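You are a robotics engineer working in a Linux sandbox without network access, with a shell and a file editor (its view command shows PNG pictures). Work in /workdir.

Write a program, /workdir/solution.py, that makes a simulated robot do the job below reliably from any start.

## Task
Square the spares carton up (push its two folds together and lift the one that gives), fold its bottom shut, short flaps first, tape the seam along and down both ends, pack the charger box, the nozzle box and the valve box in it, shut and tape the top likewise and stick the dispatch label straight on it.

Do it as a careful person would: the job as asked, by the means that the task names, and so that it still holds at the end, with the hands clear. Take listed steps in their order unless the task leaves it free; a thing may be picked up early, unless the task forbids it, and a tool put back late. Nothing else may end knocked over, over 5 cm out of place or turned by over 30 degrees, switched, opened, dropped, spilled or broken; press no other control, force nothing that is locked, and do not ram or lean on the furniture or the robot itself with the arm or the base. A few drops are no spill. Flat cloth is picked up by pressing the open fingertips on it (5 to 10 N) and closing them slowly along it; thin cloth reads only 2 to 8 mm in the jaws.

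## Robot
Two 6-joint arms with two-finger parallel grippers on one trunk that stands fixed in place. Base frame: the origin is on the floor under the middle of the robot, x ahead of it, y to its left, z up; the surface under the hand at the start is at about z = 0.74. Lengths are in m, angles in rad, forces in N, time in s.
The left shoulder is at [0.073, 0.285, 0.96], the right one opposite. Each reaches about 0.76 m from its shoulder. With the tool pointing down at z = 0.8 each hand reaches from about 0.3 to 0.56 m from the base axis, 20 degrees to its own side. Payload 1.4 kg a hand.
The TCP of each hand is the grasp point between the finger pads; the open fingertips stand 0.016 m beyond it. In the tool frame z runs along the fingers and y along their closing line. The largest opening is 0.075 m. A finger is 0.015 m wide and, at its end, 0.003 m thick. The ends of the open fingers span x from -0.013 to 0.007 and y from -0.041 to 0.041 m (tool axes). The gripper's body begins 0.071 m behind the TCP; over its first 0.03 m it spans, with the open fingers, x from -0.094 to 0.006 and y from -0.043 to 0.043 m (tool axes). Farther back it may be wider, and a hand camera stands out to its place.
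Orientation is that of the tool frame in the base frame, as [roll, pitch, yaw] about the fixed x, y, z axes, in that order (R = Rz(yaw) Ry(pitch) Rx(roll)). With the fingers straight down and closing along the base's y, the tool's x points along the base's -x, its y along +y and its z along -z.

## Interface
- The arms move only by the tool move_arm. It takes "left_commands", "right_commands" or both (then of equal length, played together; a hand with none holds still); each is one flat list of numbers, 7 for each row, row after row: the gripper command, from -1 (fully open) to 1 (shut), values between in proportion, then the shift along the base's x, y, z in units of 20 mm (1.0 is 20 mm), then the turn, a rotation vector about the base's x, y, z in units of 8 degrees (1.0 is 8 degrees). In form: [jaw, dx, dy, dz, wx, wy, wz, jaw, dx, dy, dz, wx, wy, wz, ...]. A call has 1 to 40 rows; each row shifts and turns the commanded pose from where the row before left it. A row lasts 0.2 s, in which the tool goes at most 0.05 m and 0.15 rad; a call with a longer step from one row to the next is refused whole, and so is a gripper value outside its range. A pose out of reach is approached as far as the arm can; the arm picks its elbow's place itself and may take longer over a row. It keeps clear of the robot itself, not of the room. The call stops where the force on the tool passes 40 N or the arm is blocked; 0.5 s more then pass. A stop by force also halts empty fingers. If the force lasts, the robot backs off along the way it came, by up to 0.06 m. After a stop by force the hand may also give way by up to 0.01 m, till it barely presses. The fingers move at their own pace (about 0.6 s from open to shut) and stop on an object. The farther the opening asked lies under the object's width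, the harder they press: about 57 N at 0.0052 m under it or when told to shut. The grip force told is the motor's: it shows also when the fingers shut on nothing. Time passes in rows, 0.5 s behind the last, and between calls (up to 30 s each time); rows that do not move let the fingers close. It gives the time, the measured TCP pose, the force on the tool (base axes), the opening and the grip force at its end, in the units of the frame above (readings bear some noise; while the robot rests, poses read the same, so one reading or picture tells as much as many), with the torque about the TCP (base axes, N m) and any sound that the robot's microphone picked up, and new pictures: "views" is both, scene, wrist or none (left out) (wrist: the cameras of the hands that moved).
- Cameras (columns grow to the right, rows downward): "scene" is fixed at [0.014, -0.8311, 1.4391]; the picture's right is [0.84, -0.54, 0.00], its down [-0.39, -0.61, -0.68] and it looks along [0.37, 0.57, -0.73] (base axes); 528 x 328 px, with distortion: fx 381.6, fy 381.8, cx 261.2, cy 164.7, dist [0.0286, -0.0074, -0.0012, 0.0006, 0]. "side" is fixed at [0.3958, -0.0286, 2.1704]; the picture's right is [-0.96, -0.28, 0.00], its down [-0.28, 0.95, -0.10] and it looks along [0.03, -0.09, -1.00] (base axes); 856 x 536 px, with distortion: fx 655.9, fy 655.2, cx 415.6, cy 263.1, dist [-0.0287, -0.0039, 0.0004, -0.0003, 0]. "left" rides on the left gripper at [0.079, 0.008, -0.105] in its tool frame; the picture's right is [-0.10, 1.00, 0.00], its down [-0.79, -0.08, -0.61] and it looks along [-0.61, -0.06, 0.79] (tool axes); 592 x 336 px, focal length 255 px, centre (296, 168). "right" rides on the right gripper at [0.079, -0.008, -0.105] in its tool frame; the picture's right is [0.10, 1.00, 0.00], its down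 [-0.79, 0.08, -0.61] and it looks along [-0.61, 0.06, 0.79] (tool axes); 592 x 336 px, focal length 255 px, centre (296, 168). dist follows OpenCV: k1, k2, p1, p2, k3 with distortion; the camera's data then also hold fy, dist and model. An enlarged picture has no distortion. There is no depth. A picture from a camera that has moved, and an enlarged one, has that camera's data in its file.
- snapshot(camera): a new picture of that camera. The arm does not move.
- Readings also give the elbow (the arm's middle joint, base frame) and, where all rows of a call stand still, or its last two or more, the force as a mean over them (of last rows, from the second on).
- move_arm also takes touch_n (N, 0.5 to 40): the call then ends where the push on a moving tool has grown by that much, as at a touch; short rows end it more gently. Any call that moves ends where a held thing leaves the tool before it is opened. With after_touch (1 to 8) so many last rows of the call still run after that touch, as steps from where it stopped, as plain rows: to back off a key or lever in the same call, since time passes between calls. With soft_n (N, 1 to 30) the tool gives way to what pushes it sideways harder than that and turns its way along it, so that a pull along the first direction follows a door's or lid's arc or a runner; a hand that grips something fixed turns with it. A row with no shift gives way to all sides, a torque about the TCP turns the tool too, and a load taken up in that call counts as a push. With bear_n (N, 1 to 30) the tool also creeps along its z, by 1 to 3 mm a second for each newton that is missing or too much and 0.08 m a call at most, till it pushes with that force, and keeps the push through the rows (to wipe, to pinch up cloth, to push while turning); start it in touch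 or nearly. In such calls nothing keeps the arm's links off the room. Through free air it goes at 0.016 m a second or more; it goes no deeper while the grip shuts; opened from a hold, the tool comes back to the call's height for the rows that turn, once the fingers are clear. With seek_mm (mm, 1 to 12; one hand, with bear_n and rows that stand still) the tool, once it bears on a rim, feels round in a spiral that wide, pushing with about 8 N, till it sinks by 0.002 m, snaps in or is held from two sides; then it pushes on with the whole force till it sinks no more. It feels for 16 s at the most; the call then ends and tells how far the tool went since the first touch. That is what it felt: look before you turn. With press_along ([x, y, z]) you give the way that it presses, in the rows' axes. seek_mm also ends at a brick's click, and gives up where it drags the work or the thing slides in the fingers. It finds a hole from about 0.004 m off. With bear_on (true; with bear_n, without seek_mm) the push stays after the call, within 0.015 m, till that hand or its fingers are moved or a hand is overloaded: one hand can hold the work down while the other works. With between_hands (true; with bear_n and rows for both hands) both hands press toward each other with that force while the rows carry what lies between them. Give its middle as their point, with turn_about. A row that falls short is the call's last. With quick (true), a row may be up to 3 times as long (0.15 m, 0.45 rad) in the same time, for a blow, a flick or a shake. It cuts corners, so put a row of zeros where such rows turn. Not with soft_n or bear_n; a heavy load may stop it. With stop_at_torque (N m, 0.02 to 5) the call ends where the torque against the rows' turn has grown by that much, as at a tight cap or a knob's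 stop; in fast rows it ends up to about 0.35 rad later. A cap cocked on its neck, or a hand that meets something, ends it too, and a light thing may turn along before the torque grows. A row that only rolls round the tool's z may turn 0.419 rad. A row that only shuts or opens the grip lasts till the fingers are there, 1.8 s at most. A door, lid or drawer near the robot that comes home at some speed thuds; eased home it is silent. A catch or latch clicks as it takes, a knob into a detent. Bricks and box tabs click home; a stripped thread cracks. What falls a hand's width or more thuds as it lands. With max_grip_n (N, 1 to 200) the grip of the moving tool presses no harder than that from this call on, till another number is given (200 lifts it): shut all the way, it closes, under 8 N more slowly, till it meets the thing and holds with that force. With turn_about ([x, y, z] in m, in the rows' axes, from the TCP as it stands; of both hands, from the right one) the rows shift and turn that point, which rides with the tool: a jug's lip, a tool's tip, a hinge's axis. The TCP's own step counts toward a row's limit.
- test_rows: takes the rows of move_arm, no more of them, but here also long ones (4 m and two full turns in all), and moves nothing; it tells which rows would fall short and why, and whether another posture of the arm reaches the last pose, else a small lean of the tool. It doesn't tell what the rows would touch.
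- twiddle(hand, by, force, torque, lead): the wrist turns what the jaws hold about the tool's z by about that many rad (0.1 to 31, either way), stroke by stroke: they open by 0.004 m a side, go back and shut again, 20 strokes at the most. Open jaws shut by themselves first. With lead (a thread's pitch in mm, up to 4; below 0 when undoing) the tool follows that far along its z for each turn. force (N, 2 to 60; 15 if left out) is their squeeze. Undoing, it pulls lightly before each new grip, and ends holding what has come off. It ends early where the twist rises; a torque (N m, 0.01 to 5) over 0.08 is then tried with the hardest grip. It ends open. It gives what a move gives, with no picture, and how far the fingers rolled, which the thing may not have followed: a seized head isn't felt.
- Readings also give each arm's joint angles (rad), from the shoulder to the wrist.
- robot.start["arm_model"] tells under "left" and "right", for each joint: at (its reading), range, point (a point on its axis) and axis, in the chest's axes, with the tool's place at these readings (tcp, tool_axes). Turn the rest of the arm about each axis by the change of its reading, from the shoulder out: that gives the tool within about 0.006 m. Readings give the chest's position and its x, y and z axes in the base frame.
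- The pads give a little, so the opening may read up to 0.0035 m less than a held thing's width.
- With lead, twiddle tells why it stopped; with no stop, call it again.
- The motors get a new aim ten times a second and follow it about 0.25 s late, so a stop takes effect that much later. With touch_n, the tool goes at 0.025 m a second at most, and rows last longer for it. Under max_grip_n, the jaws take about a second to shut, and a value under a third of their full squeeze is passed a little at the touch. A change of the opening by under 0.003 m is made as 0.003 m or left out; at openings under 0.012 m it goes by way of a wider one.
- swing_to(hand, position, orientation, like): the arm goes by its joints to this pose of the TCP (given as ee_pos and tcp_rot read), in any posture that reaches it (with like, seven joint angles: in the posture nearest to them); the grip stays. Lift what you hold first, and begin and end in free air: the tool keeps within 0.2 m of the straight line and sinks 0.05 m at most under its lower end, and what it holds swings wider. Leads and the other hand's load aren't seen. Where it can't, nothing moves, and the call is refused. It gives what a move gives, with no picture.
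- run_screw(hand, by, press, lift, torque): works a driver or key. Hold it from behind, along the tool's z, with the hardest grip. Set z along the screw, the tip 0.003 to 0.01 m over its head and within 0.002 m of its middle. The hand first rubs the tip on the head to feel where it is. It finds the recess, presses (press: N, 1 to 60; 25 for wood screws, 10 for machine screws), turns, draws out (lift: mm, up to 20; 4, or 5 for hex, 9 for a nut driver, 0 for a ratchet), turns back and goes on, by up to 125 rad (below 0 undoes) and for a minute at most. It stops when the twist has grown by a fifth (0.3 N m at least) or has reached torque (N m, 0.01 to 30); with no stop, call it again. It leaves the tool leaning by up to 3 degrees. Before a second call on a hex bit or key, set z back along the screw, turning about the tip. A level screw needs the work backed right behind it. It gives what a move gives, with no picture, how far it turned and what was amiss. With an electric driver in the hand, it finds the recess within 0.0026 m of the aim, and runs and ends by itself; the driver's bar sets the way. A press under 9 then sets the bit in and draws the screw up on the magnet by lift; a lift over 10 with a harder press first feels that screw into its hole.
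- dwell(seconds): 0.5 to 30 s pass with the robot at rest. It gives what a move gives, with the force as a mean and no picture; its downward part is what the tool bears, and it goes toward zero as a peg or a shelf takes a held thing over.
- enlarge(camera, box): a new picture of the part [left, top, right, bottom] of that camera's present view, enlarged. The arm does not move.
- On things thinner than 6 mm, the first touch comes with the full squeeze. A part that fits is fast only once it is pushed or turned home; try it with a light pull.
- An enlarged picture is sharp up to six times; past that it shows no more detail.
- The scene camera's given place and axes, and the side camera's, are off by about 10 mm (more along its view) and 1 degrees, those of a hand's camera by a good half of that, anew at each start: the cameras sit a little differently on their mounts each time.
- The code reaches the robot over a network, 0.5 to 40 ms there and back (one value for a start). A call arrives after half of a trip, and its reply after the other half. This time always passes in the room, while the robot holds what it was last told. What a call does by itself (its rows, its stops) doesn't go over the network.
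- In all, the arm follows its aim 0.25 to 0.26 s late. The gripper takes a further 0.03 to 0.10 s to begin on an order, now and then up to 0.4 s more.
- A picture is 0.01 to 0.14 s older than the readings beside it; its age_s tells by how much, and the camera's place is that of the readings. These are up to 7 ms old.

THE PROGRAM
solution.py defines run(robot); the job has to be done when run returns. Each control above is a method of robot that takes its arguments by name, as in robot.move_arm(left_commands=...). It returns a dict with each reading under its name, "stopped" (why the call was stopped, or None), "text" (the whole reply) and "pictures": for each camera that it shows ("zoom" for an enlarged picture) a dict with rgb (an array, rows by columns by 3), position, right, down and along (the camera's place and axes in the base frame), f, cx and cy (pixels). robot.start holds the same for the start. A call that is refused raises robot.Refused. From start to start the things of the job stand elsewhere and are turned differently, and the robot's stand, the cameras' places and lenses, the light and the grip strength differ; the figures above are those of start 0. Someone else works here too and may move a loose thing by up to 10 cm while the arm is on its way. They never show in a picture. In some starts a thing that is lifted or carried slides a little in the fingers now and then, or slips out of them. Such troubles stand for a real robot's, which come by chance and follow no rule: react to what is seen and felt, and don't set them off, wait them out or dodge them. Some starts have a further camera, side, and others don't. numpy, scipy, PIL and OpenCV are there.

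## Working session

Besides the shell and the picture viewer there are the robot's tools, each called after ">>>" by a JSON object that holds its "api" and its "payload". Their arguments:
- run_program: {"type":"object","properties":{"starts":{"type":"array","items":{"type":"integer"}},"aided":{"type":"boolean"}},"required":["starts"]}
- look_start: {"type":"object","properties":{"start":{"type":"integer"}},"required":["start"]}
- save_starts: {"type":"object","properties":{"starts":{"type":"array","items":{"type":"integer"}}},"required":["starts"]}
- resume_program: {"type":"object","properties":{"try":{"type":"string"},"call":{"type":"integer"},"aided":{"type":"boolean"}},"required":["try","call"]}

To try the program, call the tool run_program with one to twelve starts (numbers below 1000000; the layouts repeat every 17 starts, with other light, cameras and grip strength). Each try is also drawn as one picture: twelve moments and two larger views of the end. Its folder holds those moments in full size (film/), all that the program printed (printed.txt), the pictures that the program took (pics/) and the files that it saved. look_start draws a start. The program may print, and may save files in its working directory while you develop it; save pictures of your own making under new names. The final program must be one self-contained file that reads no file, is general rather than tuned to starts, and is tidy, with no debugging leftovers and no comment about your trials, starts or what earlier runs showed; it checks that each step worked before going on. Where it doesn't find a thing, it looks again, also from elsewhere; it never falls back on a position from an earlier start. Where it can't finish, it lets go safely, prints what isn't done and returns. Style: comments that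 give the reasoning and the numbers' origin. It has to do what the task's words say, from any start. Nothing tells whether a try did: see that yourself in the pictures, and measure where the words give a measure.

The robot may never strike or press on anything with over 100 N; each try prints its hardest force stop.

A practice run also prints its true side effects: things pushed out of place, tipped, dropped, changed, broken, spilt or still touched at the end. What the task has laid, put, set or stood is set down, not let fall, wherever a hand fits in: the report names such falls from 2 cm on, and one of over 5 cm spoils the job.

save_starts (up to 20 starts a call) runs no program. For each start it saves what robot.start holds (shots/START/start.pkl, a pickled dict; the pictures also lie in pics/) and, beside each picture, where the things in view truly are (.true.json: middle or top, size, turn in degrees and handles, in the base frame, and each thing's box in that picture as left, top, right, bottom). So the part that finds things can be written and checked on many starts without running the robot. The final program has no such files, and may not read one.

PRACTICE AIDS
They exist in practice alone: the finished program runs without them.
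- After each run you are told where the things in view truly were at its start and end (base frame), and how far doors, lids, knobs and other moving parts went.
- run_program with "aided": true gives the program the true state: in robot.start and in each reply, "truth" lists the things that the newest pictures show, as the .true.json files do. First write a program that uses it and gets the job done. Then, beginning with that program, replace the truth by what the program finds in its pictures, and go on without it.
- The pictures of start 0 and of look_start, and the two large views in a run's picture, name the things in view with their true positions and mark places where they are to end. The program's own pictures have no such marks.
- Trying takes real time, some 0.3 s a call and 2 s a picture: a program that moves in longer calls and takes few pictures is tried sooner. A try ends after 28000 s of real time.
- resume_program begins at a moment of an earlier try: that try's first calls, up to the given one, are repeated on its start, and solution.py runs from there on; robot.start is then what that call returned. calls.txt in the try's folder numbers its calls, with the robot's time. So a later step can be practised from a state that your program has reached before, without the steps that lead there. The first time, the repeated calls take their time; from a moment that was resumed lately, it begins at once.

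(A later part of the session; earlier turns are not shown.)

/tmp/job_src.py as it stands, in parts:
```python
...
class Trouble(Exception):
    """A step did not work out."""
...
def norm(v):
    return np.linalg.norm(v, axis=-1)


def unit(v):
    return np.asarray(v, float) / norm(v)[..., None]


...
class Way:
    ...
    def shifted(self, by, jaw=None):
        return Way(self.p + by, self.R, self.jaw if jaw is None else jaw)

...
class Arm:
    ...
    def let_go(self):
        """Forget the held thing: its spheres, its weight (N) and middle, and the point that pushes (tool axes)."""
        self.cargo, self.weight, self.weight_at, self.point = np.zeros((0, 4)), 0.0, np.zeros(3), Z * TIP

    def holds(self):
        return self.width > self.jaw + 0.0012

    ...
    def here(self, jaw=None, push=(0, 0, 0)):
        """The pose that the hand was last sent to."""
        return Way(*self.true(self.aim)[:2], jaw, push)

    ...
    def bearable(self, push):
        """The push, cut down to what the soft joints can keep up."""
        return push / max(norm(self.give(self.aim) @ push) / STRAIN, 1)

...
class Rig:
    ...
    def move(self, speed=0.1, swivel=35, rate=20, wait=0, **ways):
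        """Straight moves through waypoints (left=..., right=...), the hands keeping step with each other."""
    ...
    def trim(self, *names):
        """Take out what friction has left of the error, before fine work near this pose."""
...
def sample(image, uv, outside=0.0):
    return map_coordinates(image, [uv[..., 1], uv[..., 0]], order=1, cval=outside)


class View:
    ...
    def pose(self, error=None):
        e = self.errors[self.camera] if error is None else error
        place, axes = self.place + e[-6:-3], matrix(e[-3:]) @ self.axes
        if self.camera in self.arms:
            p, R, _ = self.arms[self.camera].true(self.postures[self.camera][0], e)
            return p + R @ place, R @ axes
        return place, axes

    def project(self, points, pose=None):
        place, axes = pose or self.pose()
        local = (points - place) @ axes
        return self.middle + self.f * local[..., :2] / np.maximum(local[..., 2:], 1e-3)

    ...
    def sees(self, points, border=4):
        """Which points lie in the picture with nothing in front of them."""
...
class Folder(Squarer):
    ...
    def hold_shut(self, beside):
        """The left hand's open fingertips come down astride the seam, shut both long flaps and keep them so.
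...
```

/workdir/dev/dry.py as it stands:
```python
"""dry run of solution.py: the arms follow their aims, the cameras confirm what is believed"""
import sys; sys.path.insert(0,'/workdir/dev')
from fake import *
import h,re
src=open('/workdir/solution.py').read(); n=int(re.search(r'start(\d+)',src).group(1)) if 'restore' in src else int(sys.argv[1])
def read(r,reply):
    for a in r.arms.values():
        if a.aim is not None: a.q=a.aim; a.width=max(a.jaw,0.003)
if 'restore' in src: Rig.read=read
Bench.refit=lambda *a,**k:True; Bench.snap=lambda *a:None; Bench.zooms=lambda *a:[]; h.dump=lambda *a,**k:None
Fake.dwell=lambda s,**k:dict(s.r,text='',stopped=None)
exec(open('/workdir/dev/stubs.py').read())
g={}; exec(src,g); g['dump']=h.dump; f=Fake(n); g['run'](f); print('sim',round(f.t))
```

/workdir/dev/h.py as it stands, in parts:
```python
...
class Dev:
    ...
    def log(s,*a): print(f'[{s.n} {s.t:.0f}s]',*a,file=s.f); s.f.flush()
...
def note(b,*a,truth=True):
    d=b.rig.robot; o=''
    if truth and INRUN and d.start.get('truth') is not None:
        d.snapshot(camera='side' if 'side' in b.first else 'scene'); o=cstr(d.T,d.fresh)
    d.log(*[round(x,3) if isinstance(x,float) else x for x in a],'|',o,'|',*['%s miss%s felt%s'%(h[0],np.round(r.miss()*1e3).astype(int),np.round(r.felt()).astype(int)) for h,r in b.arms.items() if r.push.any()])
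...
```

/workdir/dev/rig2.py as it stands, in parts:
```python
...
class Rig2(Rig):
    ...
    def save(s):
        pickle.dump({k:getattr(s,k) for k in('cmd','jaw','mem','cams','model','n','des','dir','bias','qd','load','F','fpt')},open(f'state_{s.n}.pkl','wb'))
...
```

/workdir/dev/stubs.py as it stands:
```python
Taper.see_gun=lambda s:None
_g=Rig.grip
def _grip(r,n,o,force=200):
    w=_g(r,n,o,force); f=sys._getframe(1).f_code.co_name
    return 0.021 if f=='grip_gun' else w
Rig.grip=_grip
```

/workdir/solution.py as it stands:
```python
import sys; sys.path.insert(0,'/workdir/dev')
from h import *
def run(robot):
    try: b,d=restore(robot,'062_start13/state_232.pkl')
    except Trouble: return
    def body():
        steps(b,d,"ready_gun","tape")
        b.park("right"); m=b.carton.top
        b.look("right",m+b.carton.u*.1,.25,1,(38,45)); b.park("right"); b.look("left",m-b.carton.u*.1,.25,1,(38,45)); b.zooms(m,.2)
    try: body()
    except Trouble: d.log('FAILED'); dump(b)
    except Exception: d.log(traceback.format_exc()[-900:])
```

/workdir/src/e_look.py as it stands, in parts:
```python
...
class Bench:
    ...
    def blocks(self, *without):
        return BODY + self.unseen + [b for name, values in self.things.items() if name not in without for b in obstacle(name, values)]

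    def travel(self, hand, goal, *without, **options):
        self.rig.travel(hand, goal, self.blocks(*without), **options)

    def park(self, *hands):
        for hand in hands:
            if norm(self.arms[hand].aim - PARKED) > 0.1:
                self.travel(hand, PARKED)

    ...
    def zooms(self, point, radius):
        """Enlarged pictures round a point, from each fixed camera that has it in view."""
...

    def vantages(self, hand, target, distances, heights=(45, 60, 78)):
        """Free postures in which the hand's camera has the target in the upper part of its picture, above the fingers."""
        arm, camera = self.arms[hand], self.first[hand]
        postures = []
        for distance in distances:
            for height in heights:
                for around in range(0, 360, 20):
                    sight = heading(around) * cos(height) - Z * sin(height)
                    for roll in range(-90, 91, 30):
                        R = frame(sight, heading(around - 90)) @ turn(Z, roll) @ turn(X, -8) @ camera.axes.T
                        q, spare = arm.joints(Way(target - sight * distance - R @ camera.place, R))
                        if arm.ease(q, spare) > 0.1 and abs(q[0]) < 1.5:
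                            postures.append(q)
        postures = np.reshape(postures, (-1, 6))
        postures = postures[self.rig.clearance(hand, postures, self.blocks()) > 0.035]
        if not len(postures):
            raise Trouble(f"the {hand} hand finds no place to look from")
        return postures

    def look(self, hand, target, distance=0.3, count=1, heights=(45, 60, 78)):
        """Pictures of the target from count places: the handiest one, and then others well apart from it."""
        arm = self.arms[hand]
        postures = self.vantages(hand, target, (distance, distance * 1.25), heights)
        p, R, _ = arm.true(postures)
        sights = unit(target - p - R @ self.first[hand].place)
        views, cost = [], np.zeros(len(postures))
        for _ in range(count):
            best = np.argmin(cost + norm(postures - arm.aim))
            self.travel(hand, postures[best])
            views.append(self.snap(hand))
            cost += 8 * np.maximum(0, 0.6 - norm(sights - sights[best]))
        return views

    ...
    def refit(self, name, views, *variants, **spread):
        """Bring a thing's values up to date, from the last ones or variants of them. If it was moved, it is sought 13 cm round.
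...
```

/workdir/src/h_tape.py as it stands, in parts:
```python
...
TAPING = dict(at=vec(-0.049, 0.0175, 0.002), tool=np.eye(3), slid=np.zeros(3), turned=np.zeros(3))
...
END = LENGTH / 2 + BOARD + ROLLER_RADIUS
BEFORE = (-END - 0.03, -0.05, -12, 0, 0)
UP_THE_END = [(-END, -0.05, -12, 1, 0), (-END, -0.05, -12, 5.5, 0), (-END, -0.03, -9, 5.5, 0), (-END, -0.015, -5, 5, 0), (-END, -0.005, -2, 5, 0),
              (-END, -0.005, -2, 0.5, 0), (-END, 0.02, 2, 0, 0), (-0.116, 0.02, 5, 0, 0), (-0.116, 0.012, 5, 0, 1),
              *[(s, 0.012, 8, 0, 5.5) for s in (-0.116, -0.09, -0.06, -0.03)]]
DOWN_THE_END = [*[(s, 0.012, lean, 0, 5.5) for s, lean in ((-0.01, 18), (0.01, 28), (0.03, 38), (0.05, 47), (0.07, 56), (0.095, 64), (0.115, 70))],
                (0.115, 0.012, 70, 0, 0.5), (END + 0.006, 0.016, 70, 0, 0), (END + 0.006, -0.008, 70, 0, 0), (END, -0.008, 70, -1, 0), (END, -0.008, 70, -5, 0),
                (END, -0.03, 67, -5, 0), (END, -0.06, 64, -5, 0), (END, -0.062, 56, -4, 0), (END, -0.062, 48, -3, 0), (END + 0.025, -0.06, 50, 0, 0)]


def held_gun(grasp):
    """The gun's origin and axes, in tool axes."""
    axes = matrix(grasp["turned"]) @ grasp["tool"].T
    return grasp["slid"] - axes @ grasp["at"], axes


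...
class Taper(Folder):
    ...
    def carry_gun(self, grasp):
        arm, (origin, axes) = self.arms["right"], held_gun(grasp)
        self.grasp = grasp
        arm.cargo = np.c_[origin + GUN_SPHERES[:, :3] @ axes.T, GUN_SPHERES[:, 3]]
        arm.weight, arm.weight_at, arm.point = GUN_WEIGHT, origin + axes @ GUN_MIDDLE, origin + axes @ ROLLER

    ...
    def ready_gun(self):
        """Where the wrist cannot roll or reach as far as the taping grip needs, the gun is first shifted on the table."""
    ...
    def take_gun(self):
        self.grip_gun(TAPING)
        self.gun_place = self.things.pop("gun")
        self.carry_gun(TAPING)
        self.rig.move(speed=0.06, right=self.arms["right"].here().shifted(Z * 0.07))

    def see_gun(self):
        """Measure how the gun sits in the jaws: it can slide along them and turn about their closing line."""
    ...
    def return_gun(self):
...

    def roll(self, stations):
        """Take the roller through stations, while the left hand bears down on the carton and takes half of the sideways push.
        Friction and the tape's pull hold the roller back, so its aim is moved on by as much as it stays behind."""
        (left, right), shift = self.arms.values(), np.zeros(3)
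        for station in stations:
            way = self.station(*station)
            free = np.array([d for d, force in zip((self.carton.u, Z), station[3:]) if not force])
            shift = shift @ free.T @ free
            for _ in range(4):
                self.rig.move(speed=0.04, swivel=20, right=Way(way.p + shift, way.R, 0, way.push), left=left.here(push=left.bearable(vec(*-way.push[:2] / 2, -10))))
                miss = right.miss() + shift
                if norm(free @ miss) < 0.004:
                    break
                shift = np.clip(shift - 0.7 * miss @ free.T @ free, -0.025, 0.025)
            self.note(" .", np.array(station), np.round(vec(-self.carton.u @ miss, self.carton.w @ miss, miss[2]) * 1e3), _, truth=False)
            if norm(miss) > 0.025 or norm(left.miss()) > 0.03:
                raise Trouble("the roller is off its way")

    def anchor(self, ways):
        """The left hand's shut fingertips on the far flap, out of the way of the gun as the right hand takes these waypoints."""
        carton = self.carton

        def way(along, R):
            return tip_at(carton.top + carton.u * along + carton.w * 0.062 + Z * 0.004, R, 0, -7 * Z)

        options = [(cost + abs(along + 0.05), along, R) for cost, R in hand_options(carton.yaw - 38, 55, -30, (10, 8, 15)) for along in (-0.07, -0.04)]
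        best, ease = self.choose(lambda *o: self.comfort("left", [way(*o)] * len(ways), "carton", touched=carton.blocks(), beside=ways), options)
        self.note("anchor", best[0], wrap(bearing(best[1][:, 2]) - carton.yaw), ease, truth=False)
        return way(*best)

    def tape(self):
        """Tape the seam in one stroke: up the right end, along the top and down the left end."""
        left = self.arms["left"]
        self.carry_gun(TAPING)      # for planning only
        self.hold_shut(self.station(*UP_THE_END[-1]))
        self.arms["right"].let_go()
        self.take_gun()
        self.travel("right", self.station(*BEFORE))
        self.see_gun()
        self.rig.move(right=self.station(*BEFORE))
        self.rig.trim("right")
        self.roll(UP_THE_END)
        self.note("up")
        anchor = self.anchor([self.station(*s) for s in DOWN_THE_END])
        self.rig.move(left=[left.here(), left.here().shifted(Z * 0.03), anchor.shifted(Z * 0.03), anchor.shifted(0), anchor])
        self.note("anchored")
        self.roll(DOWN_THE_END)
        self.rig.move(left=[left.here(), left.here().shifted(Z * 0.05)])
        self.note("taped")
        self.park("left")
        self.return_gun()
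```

```bash
cd /workdir
python - <<'E'
import re
p='/workdir/src/h_tape.py'; s=open(p).read()
a=s.index("BEFORE = (-END"); b=s.index("def held_gun")
s=s[:a]+'''BEFORE = (-END - 0.03, -0.05, -12, 0, 0)
UP_THE_END = [(-END, -0.05, -12, 1, 0), (-END, -0.05, -12, 6.5, 0), (-END, -0.03, -9, 6.5, 0), (-END, -0.018, -5, 6, 0), (-END, -0.009, -2, 6, 0),
              (-END, -0.009, -2, 0.5, 0), (-END, 0.02, 2, 0, 0), (-0.114, 0.02, 5, 0, 0), (-0.114, 0.012, 5, 0, 1),
              *[(s, 0.012, 8, 0, 7.5) for s in (-0.114, -0.09, -0.06, -0.03)]]
DOWN_THE_END = [*[(s, 0.012, lean, 0, 7.5) for s, lean in ((-0.01, 18), (0.01, 28), (0.03, 38), (0.05, 47), (0.07, 55), (0.09, 62), (0.104, 66), (0.114, 68))],
                (0.114, 0.012, 68, 0, 0.5), (END + 0.006, 0.016, 70, 0, 0), (END + 0.006, -0.008, 70, 0, 0), (END, -0.008, 70, -1, 0), (END, -0.008, 70, -6.5, 0),
                (END, -0.03, 67, -6.5, 0), (END, -0.057, 64, -6.5, 0)]
CUTTING = [(END, -0.057, lean, -4, 0) for lean in (55, 47, 41, 35)]


'''+s[b:]
a=s.index("    def roll(self"); b=s.index("    def anchor(")
s=s[:a]+'''    def roll(self, stations):
        """Take the roller through stations, while the left hand bears down on the carton and takes half of the sideways push.
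        Where the roller presses, it shows how far the face lies from where it was thought; the later stations allow for that.
        Friction and the tape's pull hold the roller back, so its aim is moved on by as much as it stays behind."""
        (left, right), lead = self.arms.values(), np.zeros(3)
        for station in stations:
            way = self.station(*station)
            free = np.array([d for d, force in zip((self.carton.u, Z), station[3:]) if not force])
            lead = lead @ free.T @ free
            for _ in range(4):
                self.rig.move(speed=0.04, swivel=20, right=Way(way.p + self.felt_off + lead, way.R, 0, right.bearable(way.push)),
                              left=left.here(push=left.bearable(vec(*-way.push[:2] / 2, -10))))
                miss = right.miss() + lead
                face = unit(way.push) * (miss @ unit(way.push)) if norm(way.push) > 5 else np.zeros(3)
                self.felt_off = np.clip(self.felt_off + face, -0.015, 0.015)
                if max(norm(free @ miss), norm(face)) < 0.004:
                    break
                lead = np.clip(lead - 0.7 * miss @ free.T @ free, -0.025, 0.025)
            self.note(" .", np.array(station), *[np.round(vec(-self.carton.u @ m, self.carton.w @ m, m[2]) * 1e3) for m in (miss, self.felt_off)], _, truth=False)
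            if norm(miss) > 0.025 or norm(left.miss()) > 0.03 or not right.holds():
                raise Trouble("the roller is off its way")

    def feel_top(self):
        """The height of the top for the laden hand, by a touch with the roller beside the seam."""
        right, way = self.arms["right"], self.station(-0.095, 0.012, 0, 0, 0).shifted(-0.06 * self.carton.w)
        self.travel("right", way.shifted(Z * 0.04))
        self.see_gun()
        way = self.station(-0.095, 0.012, 0, 0, 0).shifted(-0.06 * self.carton.w)
        self.rig.move(speed=0.05, right=[way, Way(way.p, way.R, 0, -5 * Z)], wait=0.2)
        self.felt_off = Z * np.clip(right.miss()[2], -0.015, 0.015)
        self.note("top", self.felt_off, truth=False)
        self.rig.move(right=[way, way.shifted(Z * 0.04)])

'''+s[b:]
a=s.index("    def tape(self")
s=s[:a]+'''    def tape(self):
        """Tape the seam in one stroke: up the right end, along the top and down the left end."""
        left, right = self.arms.values()
        self.ready_gun()
        self.carry_gun(TAPING)      # for planning only
        self.hold_shut(self.station(*UP_THE_END[-1]))
        right.let_go()
        self.take_gun()
        self.feel_top()
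        self.travel("right", self.station(*BEFORE))
        self.see_gun()
        self.rig.move(right=self.station(*BEFORE))
        self.rig.trim("right")
        self.roll(UP_THE_END)
        self.note("up")
        anchor = self.anchor([self.station(*s) for s in DOWN_THE_END + CUTTING])
        self.rig.move(left=[left.here(), left.here().shifted(Z * 0.03), anchor.shifted(Z * 0.03), anchor.shifted(0), anchor])
        self.note("anchored")
        self.felt_off *= Z
        self.roll(DOWN_THE_END)
        self.rig.heard = ""
        for station in CUTTING:
            if "snap" not in self.rig.heard:
                self.roll([station])
        self.rig.move(speed=0.06, right=[right.here(), right.here().shifted(-0.025 * self.carton.u)])
        self.rig.move(left=[left.here(), left.here().shifted(Z * 0.05)])
        self.note("taped")
        self.park("left")
        self.return_gun()

    def is_taped(self):
        """Whether tape shows all along the seam and 35 mm down both ends. It is redder than the card beside it."""
        views = [self.look(hand, self.carton.top + self.carton.u * arm.side * 0.1, 0.3, 1, (25, 40, 55), self.carton.u * arm.side)[0] for hand, arm in self.arms.items()]
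        views += self.zooms(self.carton.centre, 0.25)
        self.refit("carton", views)
        carton = self.carton
        spots = [(carton.top + carton.u * s, Z) for s in np.arange(-0.11, 0.111, 0.01)] \\
            + [(carton.top + side * carton.u * (LENGTH / 2 + BOARD) - Z * depth, side * carton.u) for side in (-1, 1) for depth in (0.015, 0.025, 0.035)]
        points, normals = map(np.array, zip(*spots))
        across, redder = points[:, None] + vec(-0.055, -0.006, 0.006, 0.055)[:, None] * carton.w, []
        for view in views:
            view.screens = self.blocks("carton")
            redness = cv2.GaussianBlur(np.log((view.rgb[..., 0] + 10.0) / (view.rgb[..., 2] + 10.0)), (0, 0), 1)
            seen = view.sees(across).all(1) & ((unit(view.pose()[0] - points) * normals).sum(1) > 0.25)
            redder.append(np.where(seen, sample(redness, view.project(across)) @ vec(-0.5, 0.5, 0.5, -0.5), -9))
        self.note("tape", *[" ".join("%d" % (10 * v) if v > -9 else "." for v in r) + "\\n" for r in redder], truth=False)
        best = np.max(redder, axis=0)
        return not ((best < 0.15) & (best > -9)).any() and min(carton.values[name] for name in LONGS) > 80

    def seal(self):
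        """Tape the seam; if that leaves a gap, a second strip goes over the first."""
        for _ in range(2):
            self.tape()
            if self.is_taped():
                return
        raise Trouble("the tape has gaps")
'''
open(p,'w').write(s)
p='/workdir/src/e_look.py'; s=open(p).read()
s=s.replace('''heights=(45, 60, 78)):
        """Pictures of the target from count places: the handiest one, and then others well apart from it."""''','''heights=(45, 60, 78), side=np.zeros(3)):
        """Pictures of the target from count places: the handiest one (on this side), and then others well apart from it."""''')
s=s.replace("views, cost = [], np.zeros(len(postures))","views, cost = [], 8 * np.maximum(sights @ side, -0.6)")
open(p,'w').write(s)
E
dev/R 062_start13/state_232 'steps(b,d,"tape","is_taped")'; ls runs/062_start13/*.pkl | head; python dev/dry.py 2>&1 | cut -c1-130 | tail -50
```

```text
runs/062_start13/fit_197c.pkl
runs/062_start13/fit_232c.pkl
runs/062_start13/fit_238g.pkl
runs/062_start13/fit_241g.pkl
runs/062_start13/fit_254g.pkl
runs/062_start13/fit_257g.pkl
runs/062_start13/fit_266c.pkl
runs/062_start13/fit_281c.pkl
runs/062_start13/fit_295c.pkl
runs/062_start13/joints.pkl
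[266 0s]  . [ -0.136  -0.05  -12.      1.      0.   ] [0. 0. 0.] [0. 0. 0.] 0 |  | l miss[0 0 0] felt[  0   0 -10] r miss[0 0 0] f
[267 0s]  . [ -0.136  -0.05  -12.      6.5     0.   ] [0. 0. 0.] [0. 0. 0.] 0 |  | l miss[0 0 0] felt[  1  -3 -10] r miss[0 0 0] f
[268 0s]  . [-0.136 -0.03  -9.     6.5    0.   ] [0. 0. 0.] [0. 0. 0.] 0 |  | l miss[0 0 0] felt[  1  -3 -10] r miss[0 0 0] felt[-
[269 0s]  . [-0.136 -0.018 -5.     6.     0.   ] [0. 0. 0.] [0. 0. 0.] 0 |  | l miss[0 0 0] felt[  1  -3 -10] r miss[0 0 0] felt[-
[270 0s]  . [-0.136 -0.009 -2.     6.     0.   ] [0. 0. 0.] [0. 0. 0.] 0 |  | l miss[0 0 0] felt[  1  -3 -10] r miss[0 0 0] felt[-
[271 0s]  . [-0.136 -0.009 -2.     0.5    0.   ] [0. 0. 0.] [0. 0. 0.] 0 |  | l miss[0 0 0] felt[  0   0 -10] r miss[0 0 0] felt[0
[272 0s]  . [-0.136  0.02   2.     0.     0.   ] [0. 0. 0.] [0. 0. 0.] 0 |  | l miss[0 0 0] felt[  0   0 -10]
[273 0s]  . [-0.114  0.02   5.     0.     0.   ] [0. 0. 0.] [0. 0. 0.] 0 |  | l miss[0 0 0] felt[  0   0 -10]
[274 0s]  . [-0.114  0.012  5.     0.     1.   ] [0. 0. 0.] [0. 0. 0.] 0 |  | l miss[0 0 0] felt[  0   0 -10] r miss[0 0 0] felt[ 
[275 0s]  . [-0.114  0.012  8.     0.     7.5  ] [0. 0. 0.] [0. 0. 0.] 0 |  | l miss[0 0 0] felt[  0   0 -10] r miss[0 0 0] felt[ 
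[276 0s]  . [-0.09   0.012  8.     0.     7.5  ] [0. 0. 0.] [0. 0. 0.] 0 |  | l miss[0 0 0] felt[  0   0 -10] r miss[0 0 0] felt[ 
[277 0s]  . [-0.06   0.012  8.     0.     7.5  ] [0. 0. 0.] [0. 0. 0.] 0 |  | l miss[0 0 0] felt[  0   0 -10] r miss[0 0 0] felt[ 
[278 0s]  . [-0.03   0.012  8.     0.     7.5  ] [0. 0. 0.] [0. 0. 0.] 0 |  | l miss[0 0 0] felt[  0   0 -10] r miss[0 0 0] felt[ 
[278 0s] up |  | l miss[0 0 0] felt[  0   0 -10] r miss[0 0 0] felt[ 0  0 -8]
[278 0s] anchor -0.07 -28.0 0.925 |  | l miss[0 0 0] felt[  0   0 -10] r miss[0 0 0] felt[ 0  0 -8]
[279 0s] anchored |  | l miss[0 0 0] felt[ 0  0 -7] r miss[0 0 0] felt[ 0  0 -8]
[280 0s]  . [-0.01   0.012 18.     0.     7.5  ] [0. 0. 0.] [0. 0. 0.] 0 |  | l miss[0 0 0] felt[  0   0 -10] r miss[0 0 0] felt[ 
[281 0s]  . [ 0.01   0.012 28.     0.     7.5  ] [0. 0. 0.] [0. 0. 0.] 0 |  | l miss[0 0 0] felt[  0   0 -10] r miss[0 0 0] felt[ 
[282 0s]  . [ 0.03   0.012 38.     0.     7.5  ] [0. 0. 0.] [0. 0. 0.] 0 |  | l miss[0 0 0] felt[  0   0 -10] r miss[0 0 0] felt[ 
[283 0s]  . [ 0.05   0.012 47.     0.     7.5  ] [0. 0. 0.] [0. 0. 0.] 0 |  | l miss[0 0 0] felt[  0   0 -10] r miss[0 0 0] felt[ 
[284 0s]  . [ 0.07   0.012 55.     0.     7.5  ] [0. 0. 0.] [0. 0. 0.] 0 |  | l miss[0 0 0] felt[  0   0 -10] r miss[0 0 0] felt[ 
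[285 0s]  . [ 0.09   0.012 62.     0.     7.5  ] [0. 0. 0.] [0. 0. 0.] 0 |  | l miss[0 0 0] felt[  0   0 -10] r miss[0 0 0] felt[ 
[286 0s]  . [ 0.104  0.012 66.     0.     7.5  ] [0. 0. 0.] [0. 0. 0.] 0 |  | l miss[0 0 0] felt[  0   0 -10] r miss[0 0 0] felt[ 
[287 0s]  . [ 0.114  0.012 68.     0.     7.5  ] [0. 0. 0.] [0. 0. 0.] 0 |  | l miss[0 0 0] felt[  0   0 -10] r miss[0 0 0] felt[ 
[288 0s]  . [ 0.114  0.012 68.     0.     0.5  ] [0. 0. 0.] [0. 0. 0.] 0 |  | l miss[0 0 0] felt[  0   0 -10] r miss[0 0 0] felt[ 
[289 0s]  . [ 0.142  0.016 70.     0.     0.   ] [0. 0. 0.] [0. 0. 0.] 0 |  | l miss[0 0 0] felt[  0   0 -10]
[290 0s]  . [ 0.142 -0.008 70.     0.     0.   ] [0. 0. 0.] [0. 0. 0.] 0 |  | l miss[0 0 0] felt[  0   0 -10]
[291 0s]  . [ 0.136 -0.008 70.    -1.     0.   ] [0. 0. 0.] [0. 0. 0.] 0 |  | l miss[0 0 0] felt[  0   0 -10] r miss[0 0 0] felt[ 
[292 0s]  . [ 0.136 -0.008 70.    -6.5    0.   ] [0. 0. 0.] [0. 0. 0.] 0 |  | l miss[0 0 0] felt[ -1   3 -10] r miss[0 0 0] felt[ 
[293 0s]  . [ 0.136 -0.03  67.    -6.5    0.   ] [0. 0. 0.] [0. 0. 0.] 0 |  | l miss[0 0 0] felt[ -1   3 -10] r miss[0 0 0] felt[ 
[294 0s]  . [ 0.136 -0.057 64.    -6.5    0.   ] [0. 0. 0.] [0. 0. 0.] 0 |  | l miss[0 0 0] felt[ -1   3 -10] r miss[0 0 0] felt[ 
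[295 0s]  . [ 0.136 -0.057 55.    -4.     0.   ] [0. 0. 0.] [0. 0. 0.] 0 |  | l miss[0 0 0] felt[ -1   2 -10] r miss[0 0 0] felt[ 
[296 0s]  . [ 0.136 -0.057 47.    -4.     0.   ] [0. 0. 0.] [0. 0. 0.] 0 |  | l miss[0 0 0] felt[ -1   2 -10] r miss[0 0 0] felt[ 
[297 0s]  . [ 0.136 -0.057 41.    -4.     0.   ] [0. 0. 0.] [0. 0. 0.] 0 |  | l miss[0 0 0] felt[ -1   2 -10] r miss[0 0 0] felt[ 
[298 0s]  . [ 0.136 -0.057 35.    -4.     0.   ] [0. 0. 0.] [0. 0. 0.] 0 |  | l miss[0 0 0] felt[ -1   2 -10] r miss[0 0 0] felt[ 
[300 0s] taped |  |
[308 0s] DONE tape
[310 0s] cpu 3
[310 0s] Traceback (most recent call last):
  File "<string>", line 8, in run
  File "<string>", line 7, in body
  File "/workdir/dev/h.py", line 95, in steps
    getattr(b,n)() if isinstance(n,str) else n(); dump(b); d.log('DONE',n if isinstance(n,str) else '')
    ~~~~~~~~~~~~^^
  File "/tmp/job_src.py", line 1925, in is_taped
    view.screens = self.blocks("carton")
    ^^^^^^^^^^^^
AttributeError: 'NoneType' object has no attribute 'screens' and no __dict__ for setting new attributes

sim 143
```

>>> {"api": "resume_program", "payload": {"try": "062_start13", "call": 232, "aided": true}}

```text
start 13: the program ran to its end; ended at 409 s after 127 calls; force stops 0; side effects: none; picture: runs/066_start13/film.png
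truly, at the start (base frame, m): spares carton middle [0.416, -0.183, 0.742], turned -78.0 degrees; charger box middle [0.542, 0.272, 0.76], turned 33.0 degrees; spares carton inside top [0.373, -0.193, 0.828], turned -78.0 degrees; nozzle box middle [0.34, 0.076, 0.756], turned -5.0 degrees; valve box middle [0.349, 0.194, 0.758], turned 171.0 degrees; dispatch label middle [0.598, 0.122, 0.815], turned -84.0 degrees; spares carton left bottom flap middle [0.321, -0.168, 0.749], turned to 0.0 degrees (shut 90.0, open 0.0); spares carton front bottom flap middle [0.325, -0.203, 0.742], turned to 0.0 degrees (shut 90.0, open 0.0); spares carton left wall middle [0.409, -0.149, 0.749], turned to 2.0 degrees (shut 90.0, open 0.0); spares carton left top flap middle [0.497, -0.13, 0.749], turned to 0.0 degrees (shut 90.0, open 0.0); spares carton back bottom flap middle [0.36, -0.369, 0.752], turned to 0.0 degrees (shut 90.0, open 0.0); spares carton front top flap middle [0.508, -0.164, 0.742], turned to 0.0 degrees (shut 90.0, open 0.0); spares carton back wall middle [0.452, -0.349, 0.752], turned to 178.0 degrees (shut 90.0, open 0.0); spares carton right bottom flap middle [0.371, -0.403, 0.745], turned to -0.0 degrees (shut 90.0, open 0.0); spares carton right wall middle [0.459, -0.384, 0.745], turned to 2.0 degrees (shut 90.0, open 0.0); spares carton back top flap middle [0.543, -0.33, 0.752], turned to 0.0 degrees (shut 90.0, open 0.0)
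truly, at the end (base frame, m): spares carton middle [0.31, -0.219, 0.876], turned -64.0 degrees; charger box middle [0.542, 0.272, 0.76], turned 33.0 degrees; spares carton inside top [0.388, -0.181, 0.921], turned -64.0 degrees; nozzle box middle [0.34, 0.076, 0.756], turned -5.0 degrees; valve box middle [0.349, 0.194, 0.758], turned 171.0 degrees; dispatch label middle [0.598, 0.122, 0.815], turned -84.0 degrees; spares carton right bottom flap middle [0.423, -0.252, 0.923], turned to 90.0 degrees (shut 90.0, open 0.0); spares carton front bottom flap middle [0.349, -0.2, 0.927], turned to 90.2 degrees (shut 90.0, open 0.0); spares carton right wall middle [0.442, -0.291, 0.876], turned to 89.2 degrees (shut 90.0, open 0.0); spares carton back bottom flap middle [0.428, -0.164, 0.927], turned to 90.2 degrees (shut 90.0, open 0.0); spares carton left bottom flap middle [0.353, -0.112, 0.923], turned to 90.5 degrees (shut 90.0, open 0.0); spares carton left wall middle [0.335, -0.073, 0.876], turned to 89.2 degrees (shut 90.0, open 0.0); spares carton right top flap middle [0.442, -0.291, 0.787], turned to 0.3 degrees (shut 90.0, open 0.0); spares carton back wall middle [0.467, -0.145, 0.876], turned to 90.8 degrees (shut 90.0, open 0.0); spares carton front top flap middle [0.311, -0.219, 0.783], turned to 2.2 degrees (shut 90.0, open 0.0); spares carton left top flap middle [0.335, -0.073, 0.787], turned to 1.2 degrees (shut 90.0, open 0.0)
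truly, parts that move: spares carton left bottom flap turns from 90 (shut) to 0 (open) degrees: 0 at the start, 0 to 90.5 on the way, 90.5 at the end; spares carton front bottom flap turns from 90 (shut) to 0 (open) degrees: 0 at the start, 0 to 90.3 on the way, 90.2 at the end; spares carton left wall turns from 90 (shut) to 0 (open) degrees: 2 at the start, 2 to 89.2 on the way, 89.2 at the end; spares carton left top flap turns from 90 (shut) to 0 (open) degrees: 0 at the start, 0 to 1.2 on the way, 1.2 at the end; spares carton back bottom flap turns from 90 (shut) to 0 (open) degrees: 0 at the start, 0 to 90.2 on the way, 90.2 at the end; spares carton front top flap turns from 90 (shut) to 0 (open) degrees: 0 at the start, 0 to 2.2 on the way, 2.2 at the end; spares carton back wall turns from 90 (shut) to 0 (open) degrees: 178 at the start, 90.8 to 178 on the way, 90.8 at the end; spares carton right bottom flap turns from 90 (shut) to 0 (open) degrees: -0 at the start, -0 to 90.4 on the way, 90 at the end
```

```bash
cd /workdir; cat > dev/T <<'E'
#!/bin/bash
/workdir/dev/M ${1:-.} 400 ${3:-200} | grep -v "heard: rip'" | sed -E 's/^\[([0-9]+) [0-9]+s\]/\1/; s/\| \| l/l/; s/\. / /g; s/\.\]/]/g' | tail -n ${2:-60}
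E
dev/T 066 52 | sed -E 's/ l \[[^]]*\] \[[^]]*\]//' ; ls runs/066_start13/pics | tail -8 | grep png
```

```text
272 glance carton 89 89 near 90 far 89 x 0.383 y -0.183 yaw -64 shear 88 (0.68 219) | sh 89 b 90,90,90,90 0.311,-0.218 yaw -64
275 glance gun x 0.481 y -0.561 yaw 45 (0.76 90) | gun -2,0,0(0.76 90)
284 held gun slid [4 -2 -2] turned [-0 1 -1] (0.50 128) | vs truth [-8 -2 -9]
285 top [-0 -0 -0.007] r [-4 2 -7] [-2 -1 -2]
290 held gun slid [4 -2 -2] turned [0 1 -0] (0.51 118) | vs truth [-8 -1 -8]
293  [-0.136 -0.05 -12 1 0 ] [1 -1 -0] [0 0 -7] 0 r [-1 0 0] [-1 1 1]
295  [-0.136 -0.05 -12 6.5 0 ] [2 -1 -1] [6 -0 -7] 1 r [-2 1 -2] [-3 6 0]
296  [-0.136 -0.03 -9 6.5 0 ] [0 -0 -1] [6 -0 -7] 0 r [0 0 -2] [-4 5 0]
297  [-0.136 -0.018 -5 6 0 ] [-0 -1 -1] [6 -0 -7] 0 r [-1 0 -2] [-3 5 0]
298  [-0.136 -0.009 -2 6 0 ] [-0 -0 -1] [6 -0 -7] 0 r [0 0 -2] [-4 5 0]
299  [-0.136 -0.009 -2 0.5 0 ] [-4 0 -1] [6 -0 -7] 0 r [2 -3 -2] [-2 0 1]
300  [-0.136 0.02 2 0 0 ] [-3 2 2] [6 -0 -7] 0
302  [-0.114 0.02 5 0 0 ] [-2 2 -1] [6 -0 -7] 1
303  [-0.114 0.012 5 0 1 ] [-2 2 2] [6 -0 -7] 0 r [3 -3 2] [-2 -1 0]
304  [-0.114 0.012 8 0 7.5 ] [-2 1 0] [6 -0 -7] 0 r [2 -3 0] [-1 0 -8]
306  [-0.09 0.012 8 0 7.5 ] [-3 -1 0] [6 -0 -7] 1 r [4 -10 0] [0 1 -7]
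307  [-0.06 0.012 8 0 7.5 ] [-1 -2 -0] [6 -0 -7] 0 r [2 -9 0] [0 1 -8]
308  [-0.03 0.012 8 0 7.5 ] [-1 -2 -0] [6 -0 -7] 0 r [2 -9 0] [1 1 -8]
309 up | sh 89 b 90,90,90,90 0.311,-0.219 yaw -64 | r [2 -9 0] [1 1 -8]
309 anchor -0.07 -28.0 1.0 r [2 -9 0] [1 1 -8]
311 anchored | sh 89 b 90,90,90,90 0.310,-0.219 yaw -64 | r [2 -9 0] [1 1 -8]
312  [-0.01 0.012 18 0 7.5 ] [-3 -3 0] [0 0 -7] 0 r [-1 -4 0] [2 1 -9]
315  [0.01 0.012 28 0 7.5 ] [-3 -3 -0] [0 0 -8] 2 r [3 -12 0] [-1 1 -8]
316  [0.03 0.012 38 0 7.5 ] [-2 -4 -0] [0 0 -8] 0 r [1 -12 0] [-1 1 -8]
318  [0.05 0.012 47 0 7.5 ] [-2 -8 0] [0 0 -8] 1 r [-1 -17 0] [1 1 -9]
319  [0.07 0.012 55 0 7.5 ] [-1 -10 0] [0 0 -7] 0 r [-2 -17 0] [1 1 -8]
320  [0.09 0.012 62 0 7.5 ] [0 -9 -0] [0 0 -8] 0 r [-3 -15 0] [1 1 -8]
321  [0.104 0.012 66 0 7.5 ] [4 -9 0] [0 0 -7] 0 r [-4 -12 0] [1 1 -7]
322  [0.114 0.012 68 0 7.5 ] [4 -8 -0] [0 0 -7] 0 r [-3 -12 0] [1 1 -7]
326  [0.114 0.012 68 0 0.5 ] [0 -1 3] [0 0 -7] 3 r [-1 -1 3] [2 -1 -2]
329  [0.142 0.016 70 0 0 ] [0 -3 1] [0 0 -7] 2
330  [0.142 -0.008 70 0 0 ] [1 -3 2] [0 0 -7] 0
331  [0.136 -0.008 70 -1 0 ] [-3 -1 -2] [0 0 -7] 0 r [0 -3 3] [1 -1 -2]
333  [0.136 -0.008 70 -6.5 0 ] [-1 -1 1] [-6 0 -7] 1 r [0 -1 6] [5 -7 -2]
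335  [0.136 -0.03 67 -6.5 0 ] [0 0 0] [-5 -0 -7] 1 r [0 0 9] [5 -7 -3]
336  [0.136 -0.057 64 -6.5 0 ] [-0 -0 -0] [-5 0 -7] 0 r [0 0 9] [5 -7 -3]
337  [0.136 -0.057 55 -4 0 ] [1 -0 2] [-5 0 -7] 0 r [-1 1 2] [3 -4 -2]
338  [0.136 -0.057 47 -4 0 ] [0 0 3] [-5 0 -7] 0 r [0 0 3] [3 -4 -2]
339 ['heard: snap']
339  [0.136 -0.057 41 -4 0 ] [1 -0 4] [-5 0 -7] 0 r [-1 1 4] [4 -4 -2]
342 taped | sh 89 b 90,90,90,90 0.310,-0.219 yaw -64 |
347 held gun slid [2 -1 -2] turned [0 0 -1] (0.81 105) | vs truth [-1 5 5]
352 ["right(row 1: the arm can't take that pose from this posture; short by 0.0 m and 0.052 rad)"]
353 DONE tape
359 is_taped carton 89 89 near 90 far 89 x 0.382 y -0.183 yaw -64 shear 89 (0.67 352) | sh 89 b 90,90,90,90 0.310,-0.219 yaw -64
359 tape        2 2 3 3 3 3 4 4 4 4 4 4 4 5 4 1      .
 6 5 4 4 4 3 3 3 3 3 3 3 3      3 3 3 3 3      .
                       3    6 6 6
 7 7 6 6 6 6 6 6 6 6 6 6 6 5 6 5 5 5 5 5 5 5 5      .
 | |
359 DONE is_taped
359 cpu 7
401_left.png
403_right.png
404_zoom.png
405_zoom.png
```

```bash
cd /workdir; cat > dev/S <<'E'
#!/usr/bin/env python
"""S RUN n [width]: sheet of the last n pictures of a run (or of named ones) -> pics/a.png"""
import sys,glob
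from PIL import Image
d=glob.glob(f'/workdir/runs/{sys.argv[1]}*')[0]; a=sys.argv[2:]
fs=sorted(glob.glob(d+'/pics/*.png'),key=lambda f:int(f.split('/')[-1].split('_')[0]))
fs=fs[-int(a[0][1:]):] if a[0][0]=='-' else [glob.glob(d+f'/pics/{int(k):03d}_*.png')[0] if k.isdigit() else d+'/'+k for k in a]
W=560; ims=[Image.open(f).convert('RGB') for f in fs]; ims=[i.resize((W,int(i.height*W/i.width))) for i in ims]
H=max(i.height for i in ims); C=min(len(ims),2 if len(ims)<5 else 3); S=Image.new('RGB',(W*C,H*-(-len(ims)//C)))
for k,i in enumerate(ims): S.paste(i,((k%C)*W,(k//C)*H))
S.save('/workdir/pics/a.png'); print([f.split('/')[-1] for f in fs])
E
chmod +x dev/S; dev/S 066 -4; tail -8 runs/066_start13/log.txt | head -5
```

```text
['401_left.png', '403_right.png', '404_zoom.png', '405_zoom.png']
[359 409s] is_taped carton left end 89 right end 89 near 90 far 89 x 0.382 y -0.183 yaw -64 shear 89 (0.67 352) | sh 89 b 90,90,90,90 t 1.2,0,2.2,- wall(0.310,-0.219,0.876) yaw -64 tilt 90
[359 409s] tape . . . . . . . 2 2 3 3 3 3 4 4 4 4 4 4 4 5 4 1 . . . . . .
 6 5 4 4 4 3 3 3 3 3 3 3 3 . . . . . 3 3 3 3 3 . . . . . .
 . . . . . . . . . . . . . . . . . . . . . . 3 . . . 6 6 6
 7 7 6 6 6 6 6 6 6 6 6 6 6 5 6 5 5 5 5 5 5 5 5 . . . . . .
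```

View /workdir/pics/a.png

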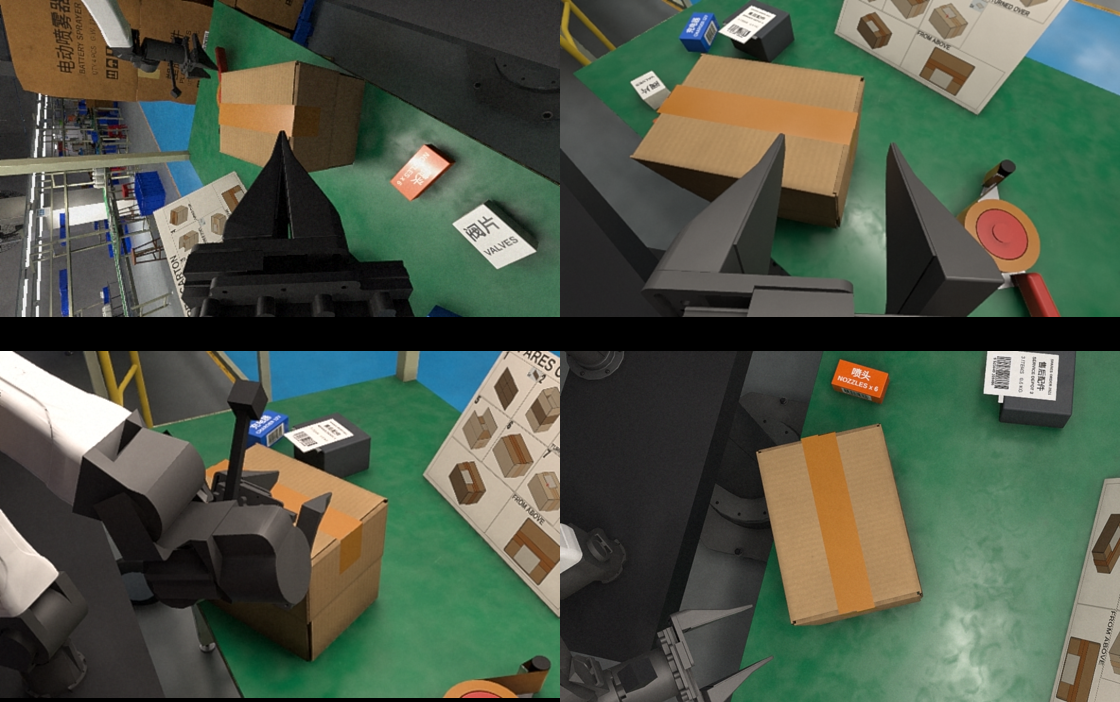

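```bash
cd /workdir; grep -n 'rests' src/*.py dev/*.py | grep -v '^dev/rig\|^dev/base' | cut -c1-170; sed -n 140,261p src/c_vision.py | grep -n "def \|class " ; sed -n '/^class Fit/,/^def plan_view/p' src/c_vision.py
```

```text
src/d_things.py:20:        self.yaw, self.shear, self.rests = values["yaw"], values["shear"], values["rests"]
src/d_things.py:23:        if self.rests == "lying":
src/d_things.py:26:            self.axes, height = np.column_stack([self.u, self.w, Z]), LONG_WALL / 2 + (FLAP if self.rests == "flaps" else BOARD / 2)
src/d_things.py:52:            for end, angle in ((1, None), (-1, 90 if self.rests == "base" else 0))[name in without:]:
src/d_things.py:70:    return dict(dict.fromkeys(FLAPS, 0.0), x=x, y=y, yaw=yaw, shear=2.2, rests="lying")
src/e_look.py:228:        if name == "carton" and best["rests"] != "lying":
src/e_look.py:229:            best = fit(views, model, self.read_flaps(views, best), dict(spread, shear=5 * (best["rests"] == "flaps")))
src/f_square.py:37:        half = vec(LENGTH / 2 + WIDTH / 2 * flat + BOARD, LONG_WALL / 2 + FLAP if carton.rests == "lying" else WIDTH / 2 + BOARD, 0)
src/f_square.py:38:        sides = [(side, np.cross(Z, side)) for side in (X, Y, -X, -Y) if flat or carton.rests != "lying" or side[0]]
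src/f_square.py:40:        reach = half * 0.8 if flat or carton.rests != "lying" else vec(0, LONG_WALL / 3, 0)
src/f_square.py:244:        goals = [(abs(dx) * 4 + abs(dy) * 4 + abs(twist) / 50, carton.but(x=x + dx, y=y + dy, yaw=WORK_YAW + twist, rests="flaps"))
src/g_flaps.py:104:    def let_back(self, rests, **ways):
src/g_flaps.py:105:        """Hands let their flaps spring back to about the angles in rests, and leave."""
src/g_flaps.py:107:        self.things["carton"] = dict(self.carton.values, **rests)
dev/flaptest.py:5:    if old['rests']=='lying': continue
dev/flaptest.py:7:    e='bottom' if old['rests']=='flaps' else 'top'
10:class Fit(dict):
14:    def merit(self):
18:def fit(views, model, guess, spread, reaches=(0.02, 0.012, 0.006, 0.004, 0.003)):
24:    def unpack(x):
28:    def corners(values):
70:def search(views, model, guess, span, twist, step=0.012):
92:def plan_view(views, paint, height):
104:def rectangles(views, paint, height, size, rim=0.012, allowed=True, wanted=3):
class Fit(dict):
    """Fitted values by name. Of the outline's points, seen are in view and count lie on an edge; support is their share."""
    support, count, seen = 0.0, 0, 0

    def merit(self):
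        return self.support * min(self.count, 150)


def fit(views, model, guess, spread, reaches=(0.02, 0.012, 0.006, 0.004, 0.003)):
    """Fit the values named in spread so that the outlines of model(values) lie on edges in all views.
    A camera's name among them stands for that camera's errors. Each round seeks edges within its reach (m)."""
    sizes = [np.size(s) for s in spread.values()]
    names, scale = np.repeat(list(spread), sizes), np.hstack(list(spread.values()))

    def unpack(x):
        changes = np.split(x * scale, np.cumsum(sizes)[:-1])
        return Fit(guess, **{k: guess[k] + d.reshape(np.shape(guess[k])) for k, d in zip(spread, changes)})

    def corners(values):
        return np.vstack([c for c, _ in model(values)])

    cameras = {view.camera for view in views}
    x = np.zeros(len(scale))
    for reach in reaches:
        values = unpack(x)
        parts, now = model(values), corners(values)
        nudged = [unpack(x + 0.01 * e) for e in np.eye(len(x))]
        moved = [None if name in cameras else corners(v) for name, v in zip(names, nudged)]
        rows, misses, ranges, seen = [np.zeros((0, len(x)))], [[]], [[]], 0
        for view in views:
            if view.camera in spread:
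                view.errors[view.camera][:] = values[view.camera]
            pose = view.pose()
            weights, normals, paints = view.outline(parts)
            uv, outward = view.project(weights @ now, pose), unit((normals @ pose[1])[:, :2])
            pixels = np.clip(reach * view.f / norm(weights @ now - pose[0]), 2.5, 50)
            offset, found = view.edges(uv, outward, paints, pixels)
            weights, outward, uv, seen = weights[found], outward[found], uv[found], seen + len(found)
            row = np.zeros((len(uv), len(x)))
            for i, name in enumerate(names):
                if name == view.camera:
                    row[:, i] = ((view.project(weights @ now, view.pose(nudged[i][name])) - uv) * outward).sum(1) / 0.01
                elif name not in cameras:
                    row[:, i] = ((view.project(weights @ moved[i], pose) - uv) * outward).sum(1) / 0.01
            rows.append(row), misses.append(offset[found]), ranges.append(pixels[found])
        J, miss, slack = np.vstack(rows), np.hstack(misses), np.hstack(ranges) / 4
        step = np.zeros(len(x))
        for widen in (4, 2, 1, 1):
            # Points far off count less. Neighbours share their errors, so one counts as 3 pixels unsure.
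            weight = 1 / (9 + slack ** 2) / (1 + ((miss - J @ step) / (slack * widen)) ** 2)
            step = np.linalg.solve(J.T @ (J * weight[:, None]) + np.eye(len(x)), J.T @ (miss * weight) - x)
        x = x + step
    result = unpack(x)
    result.count = int((np.abs(miss - J @ step) < np.maximum(2 * slack, 1.5)).sum())
    result.support, result.seen = result.count / max(seen, 1), seen
    for camera in cameras & set(spread):
        views[0].errors[camera][:] = result[camera]
    return result


def search(views, model, guess, span, twist, step=0.012):
    """The x, y and yaw within span and twist of guess at which the model's paint best fills its outline and ends there."""
    parts, middle = model(guess), vec(guess["x"], guess["y"], 0)
    shifts = np.stack(np.meshgrid(*[np.arange(-span, span + 1e-6, step)] * 2, [0]), -1).reshape(-1, 1, 3)
    turns = np.arange(-twist, twist + 1, 5)
    scores = np.zeros((len(turns), len(shifts)))
    for view in views:
        weights, normals, paints = (a[::2] for a in view.outline(parts))
        points, pose = weights @ np.vstack([c for c, _ in parts]) - middle, view.pose()
        for i, angle in enumerate(turns):
            for out in vec(-2, -0.8, 0.8, 2) * step:
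                uv = view.project(middle + shifts + (points + out * normals) @ turn(Z, angle).T, pose)
                for paint in set(paints):
                    scores[i] -= np.sign(out) * sample(view.paint(paint), uv[:, paints == paint], 0.3).sum(1) / max(len(points), 20)
    i, j = np.unravel_index(scores.argmax(), scores.shape)
    return dict(guess, x=guess["x"] + shifts[j, 0, 0], y=guess["y"] + shifts[j, 0, 1], yaw=guess["yaw"] + turns[i])


CELL = 0.004
PLAN = np.stack(np.meshgrid(np.arange(0.05, 0.95, CELL), np.arange(-0.95, 0.6, CELL), indexing="ij"), -1)


def plan_view(views, paint, height):
```

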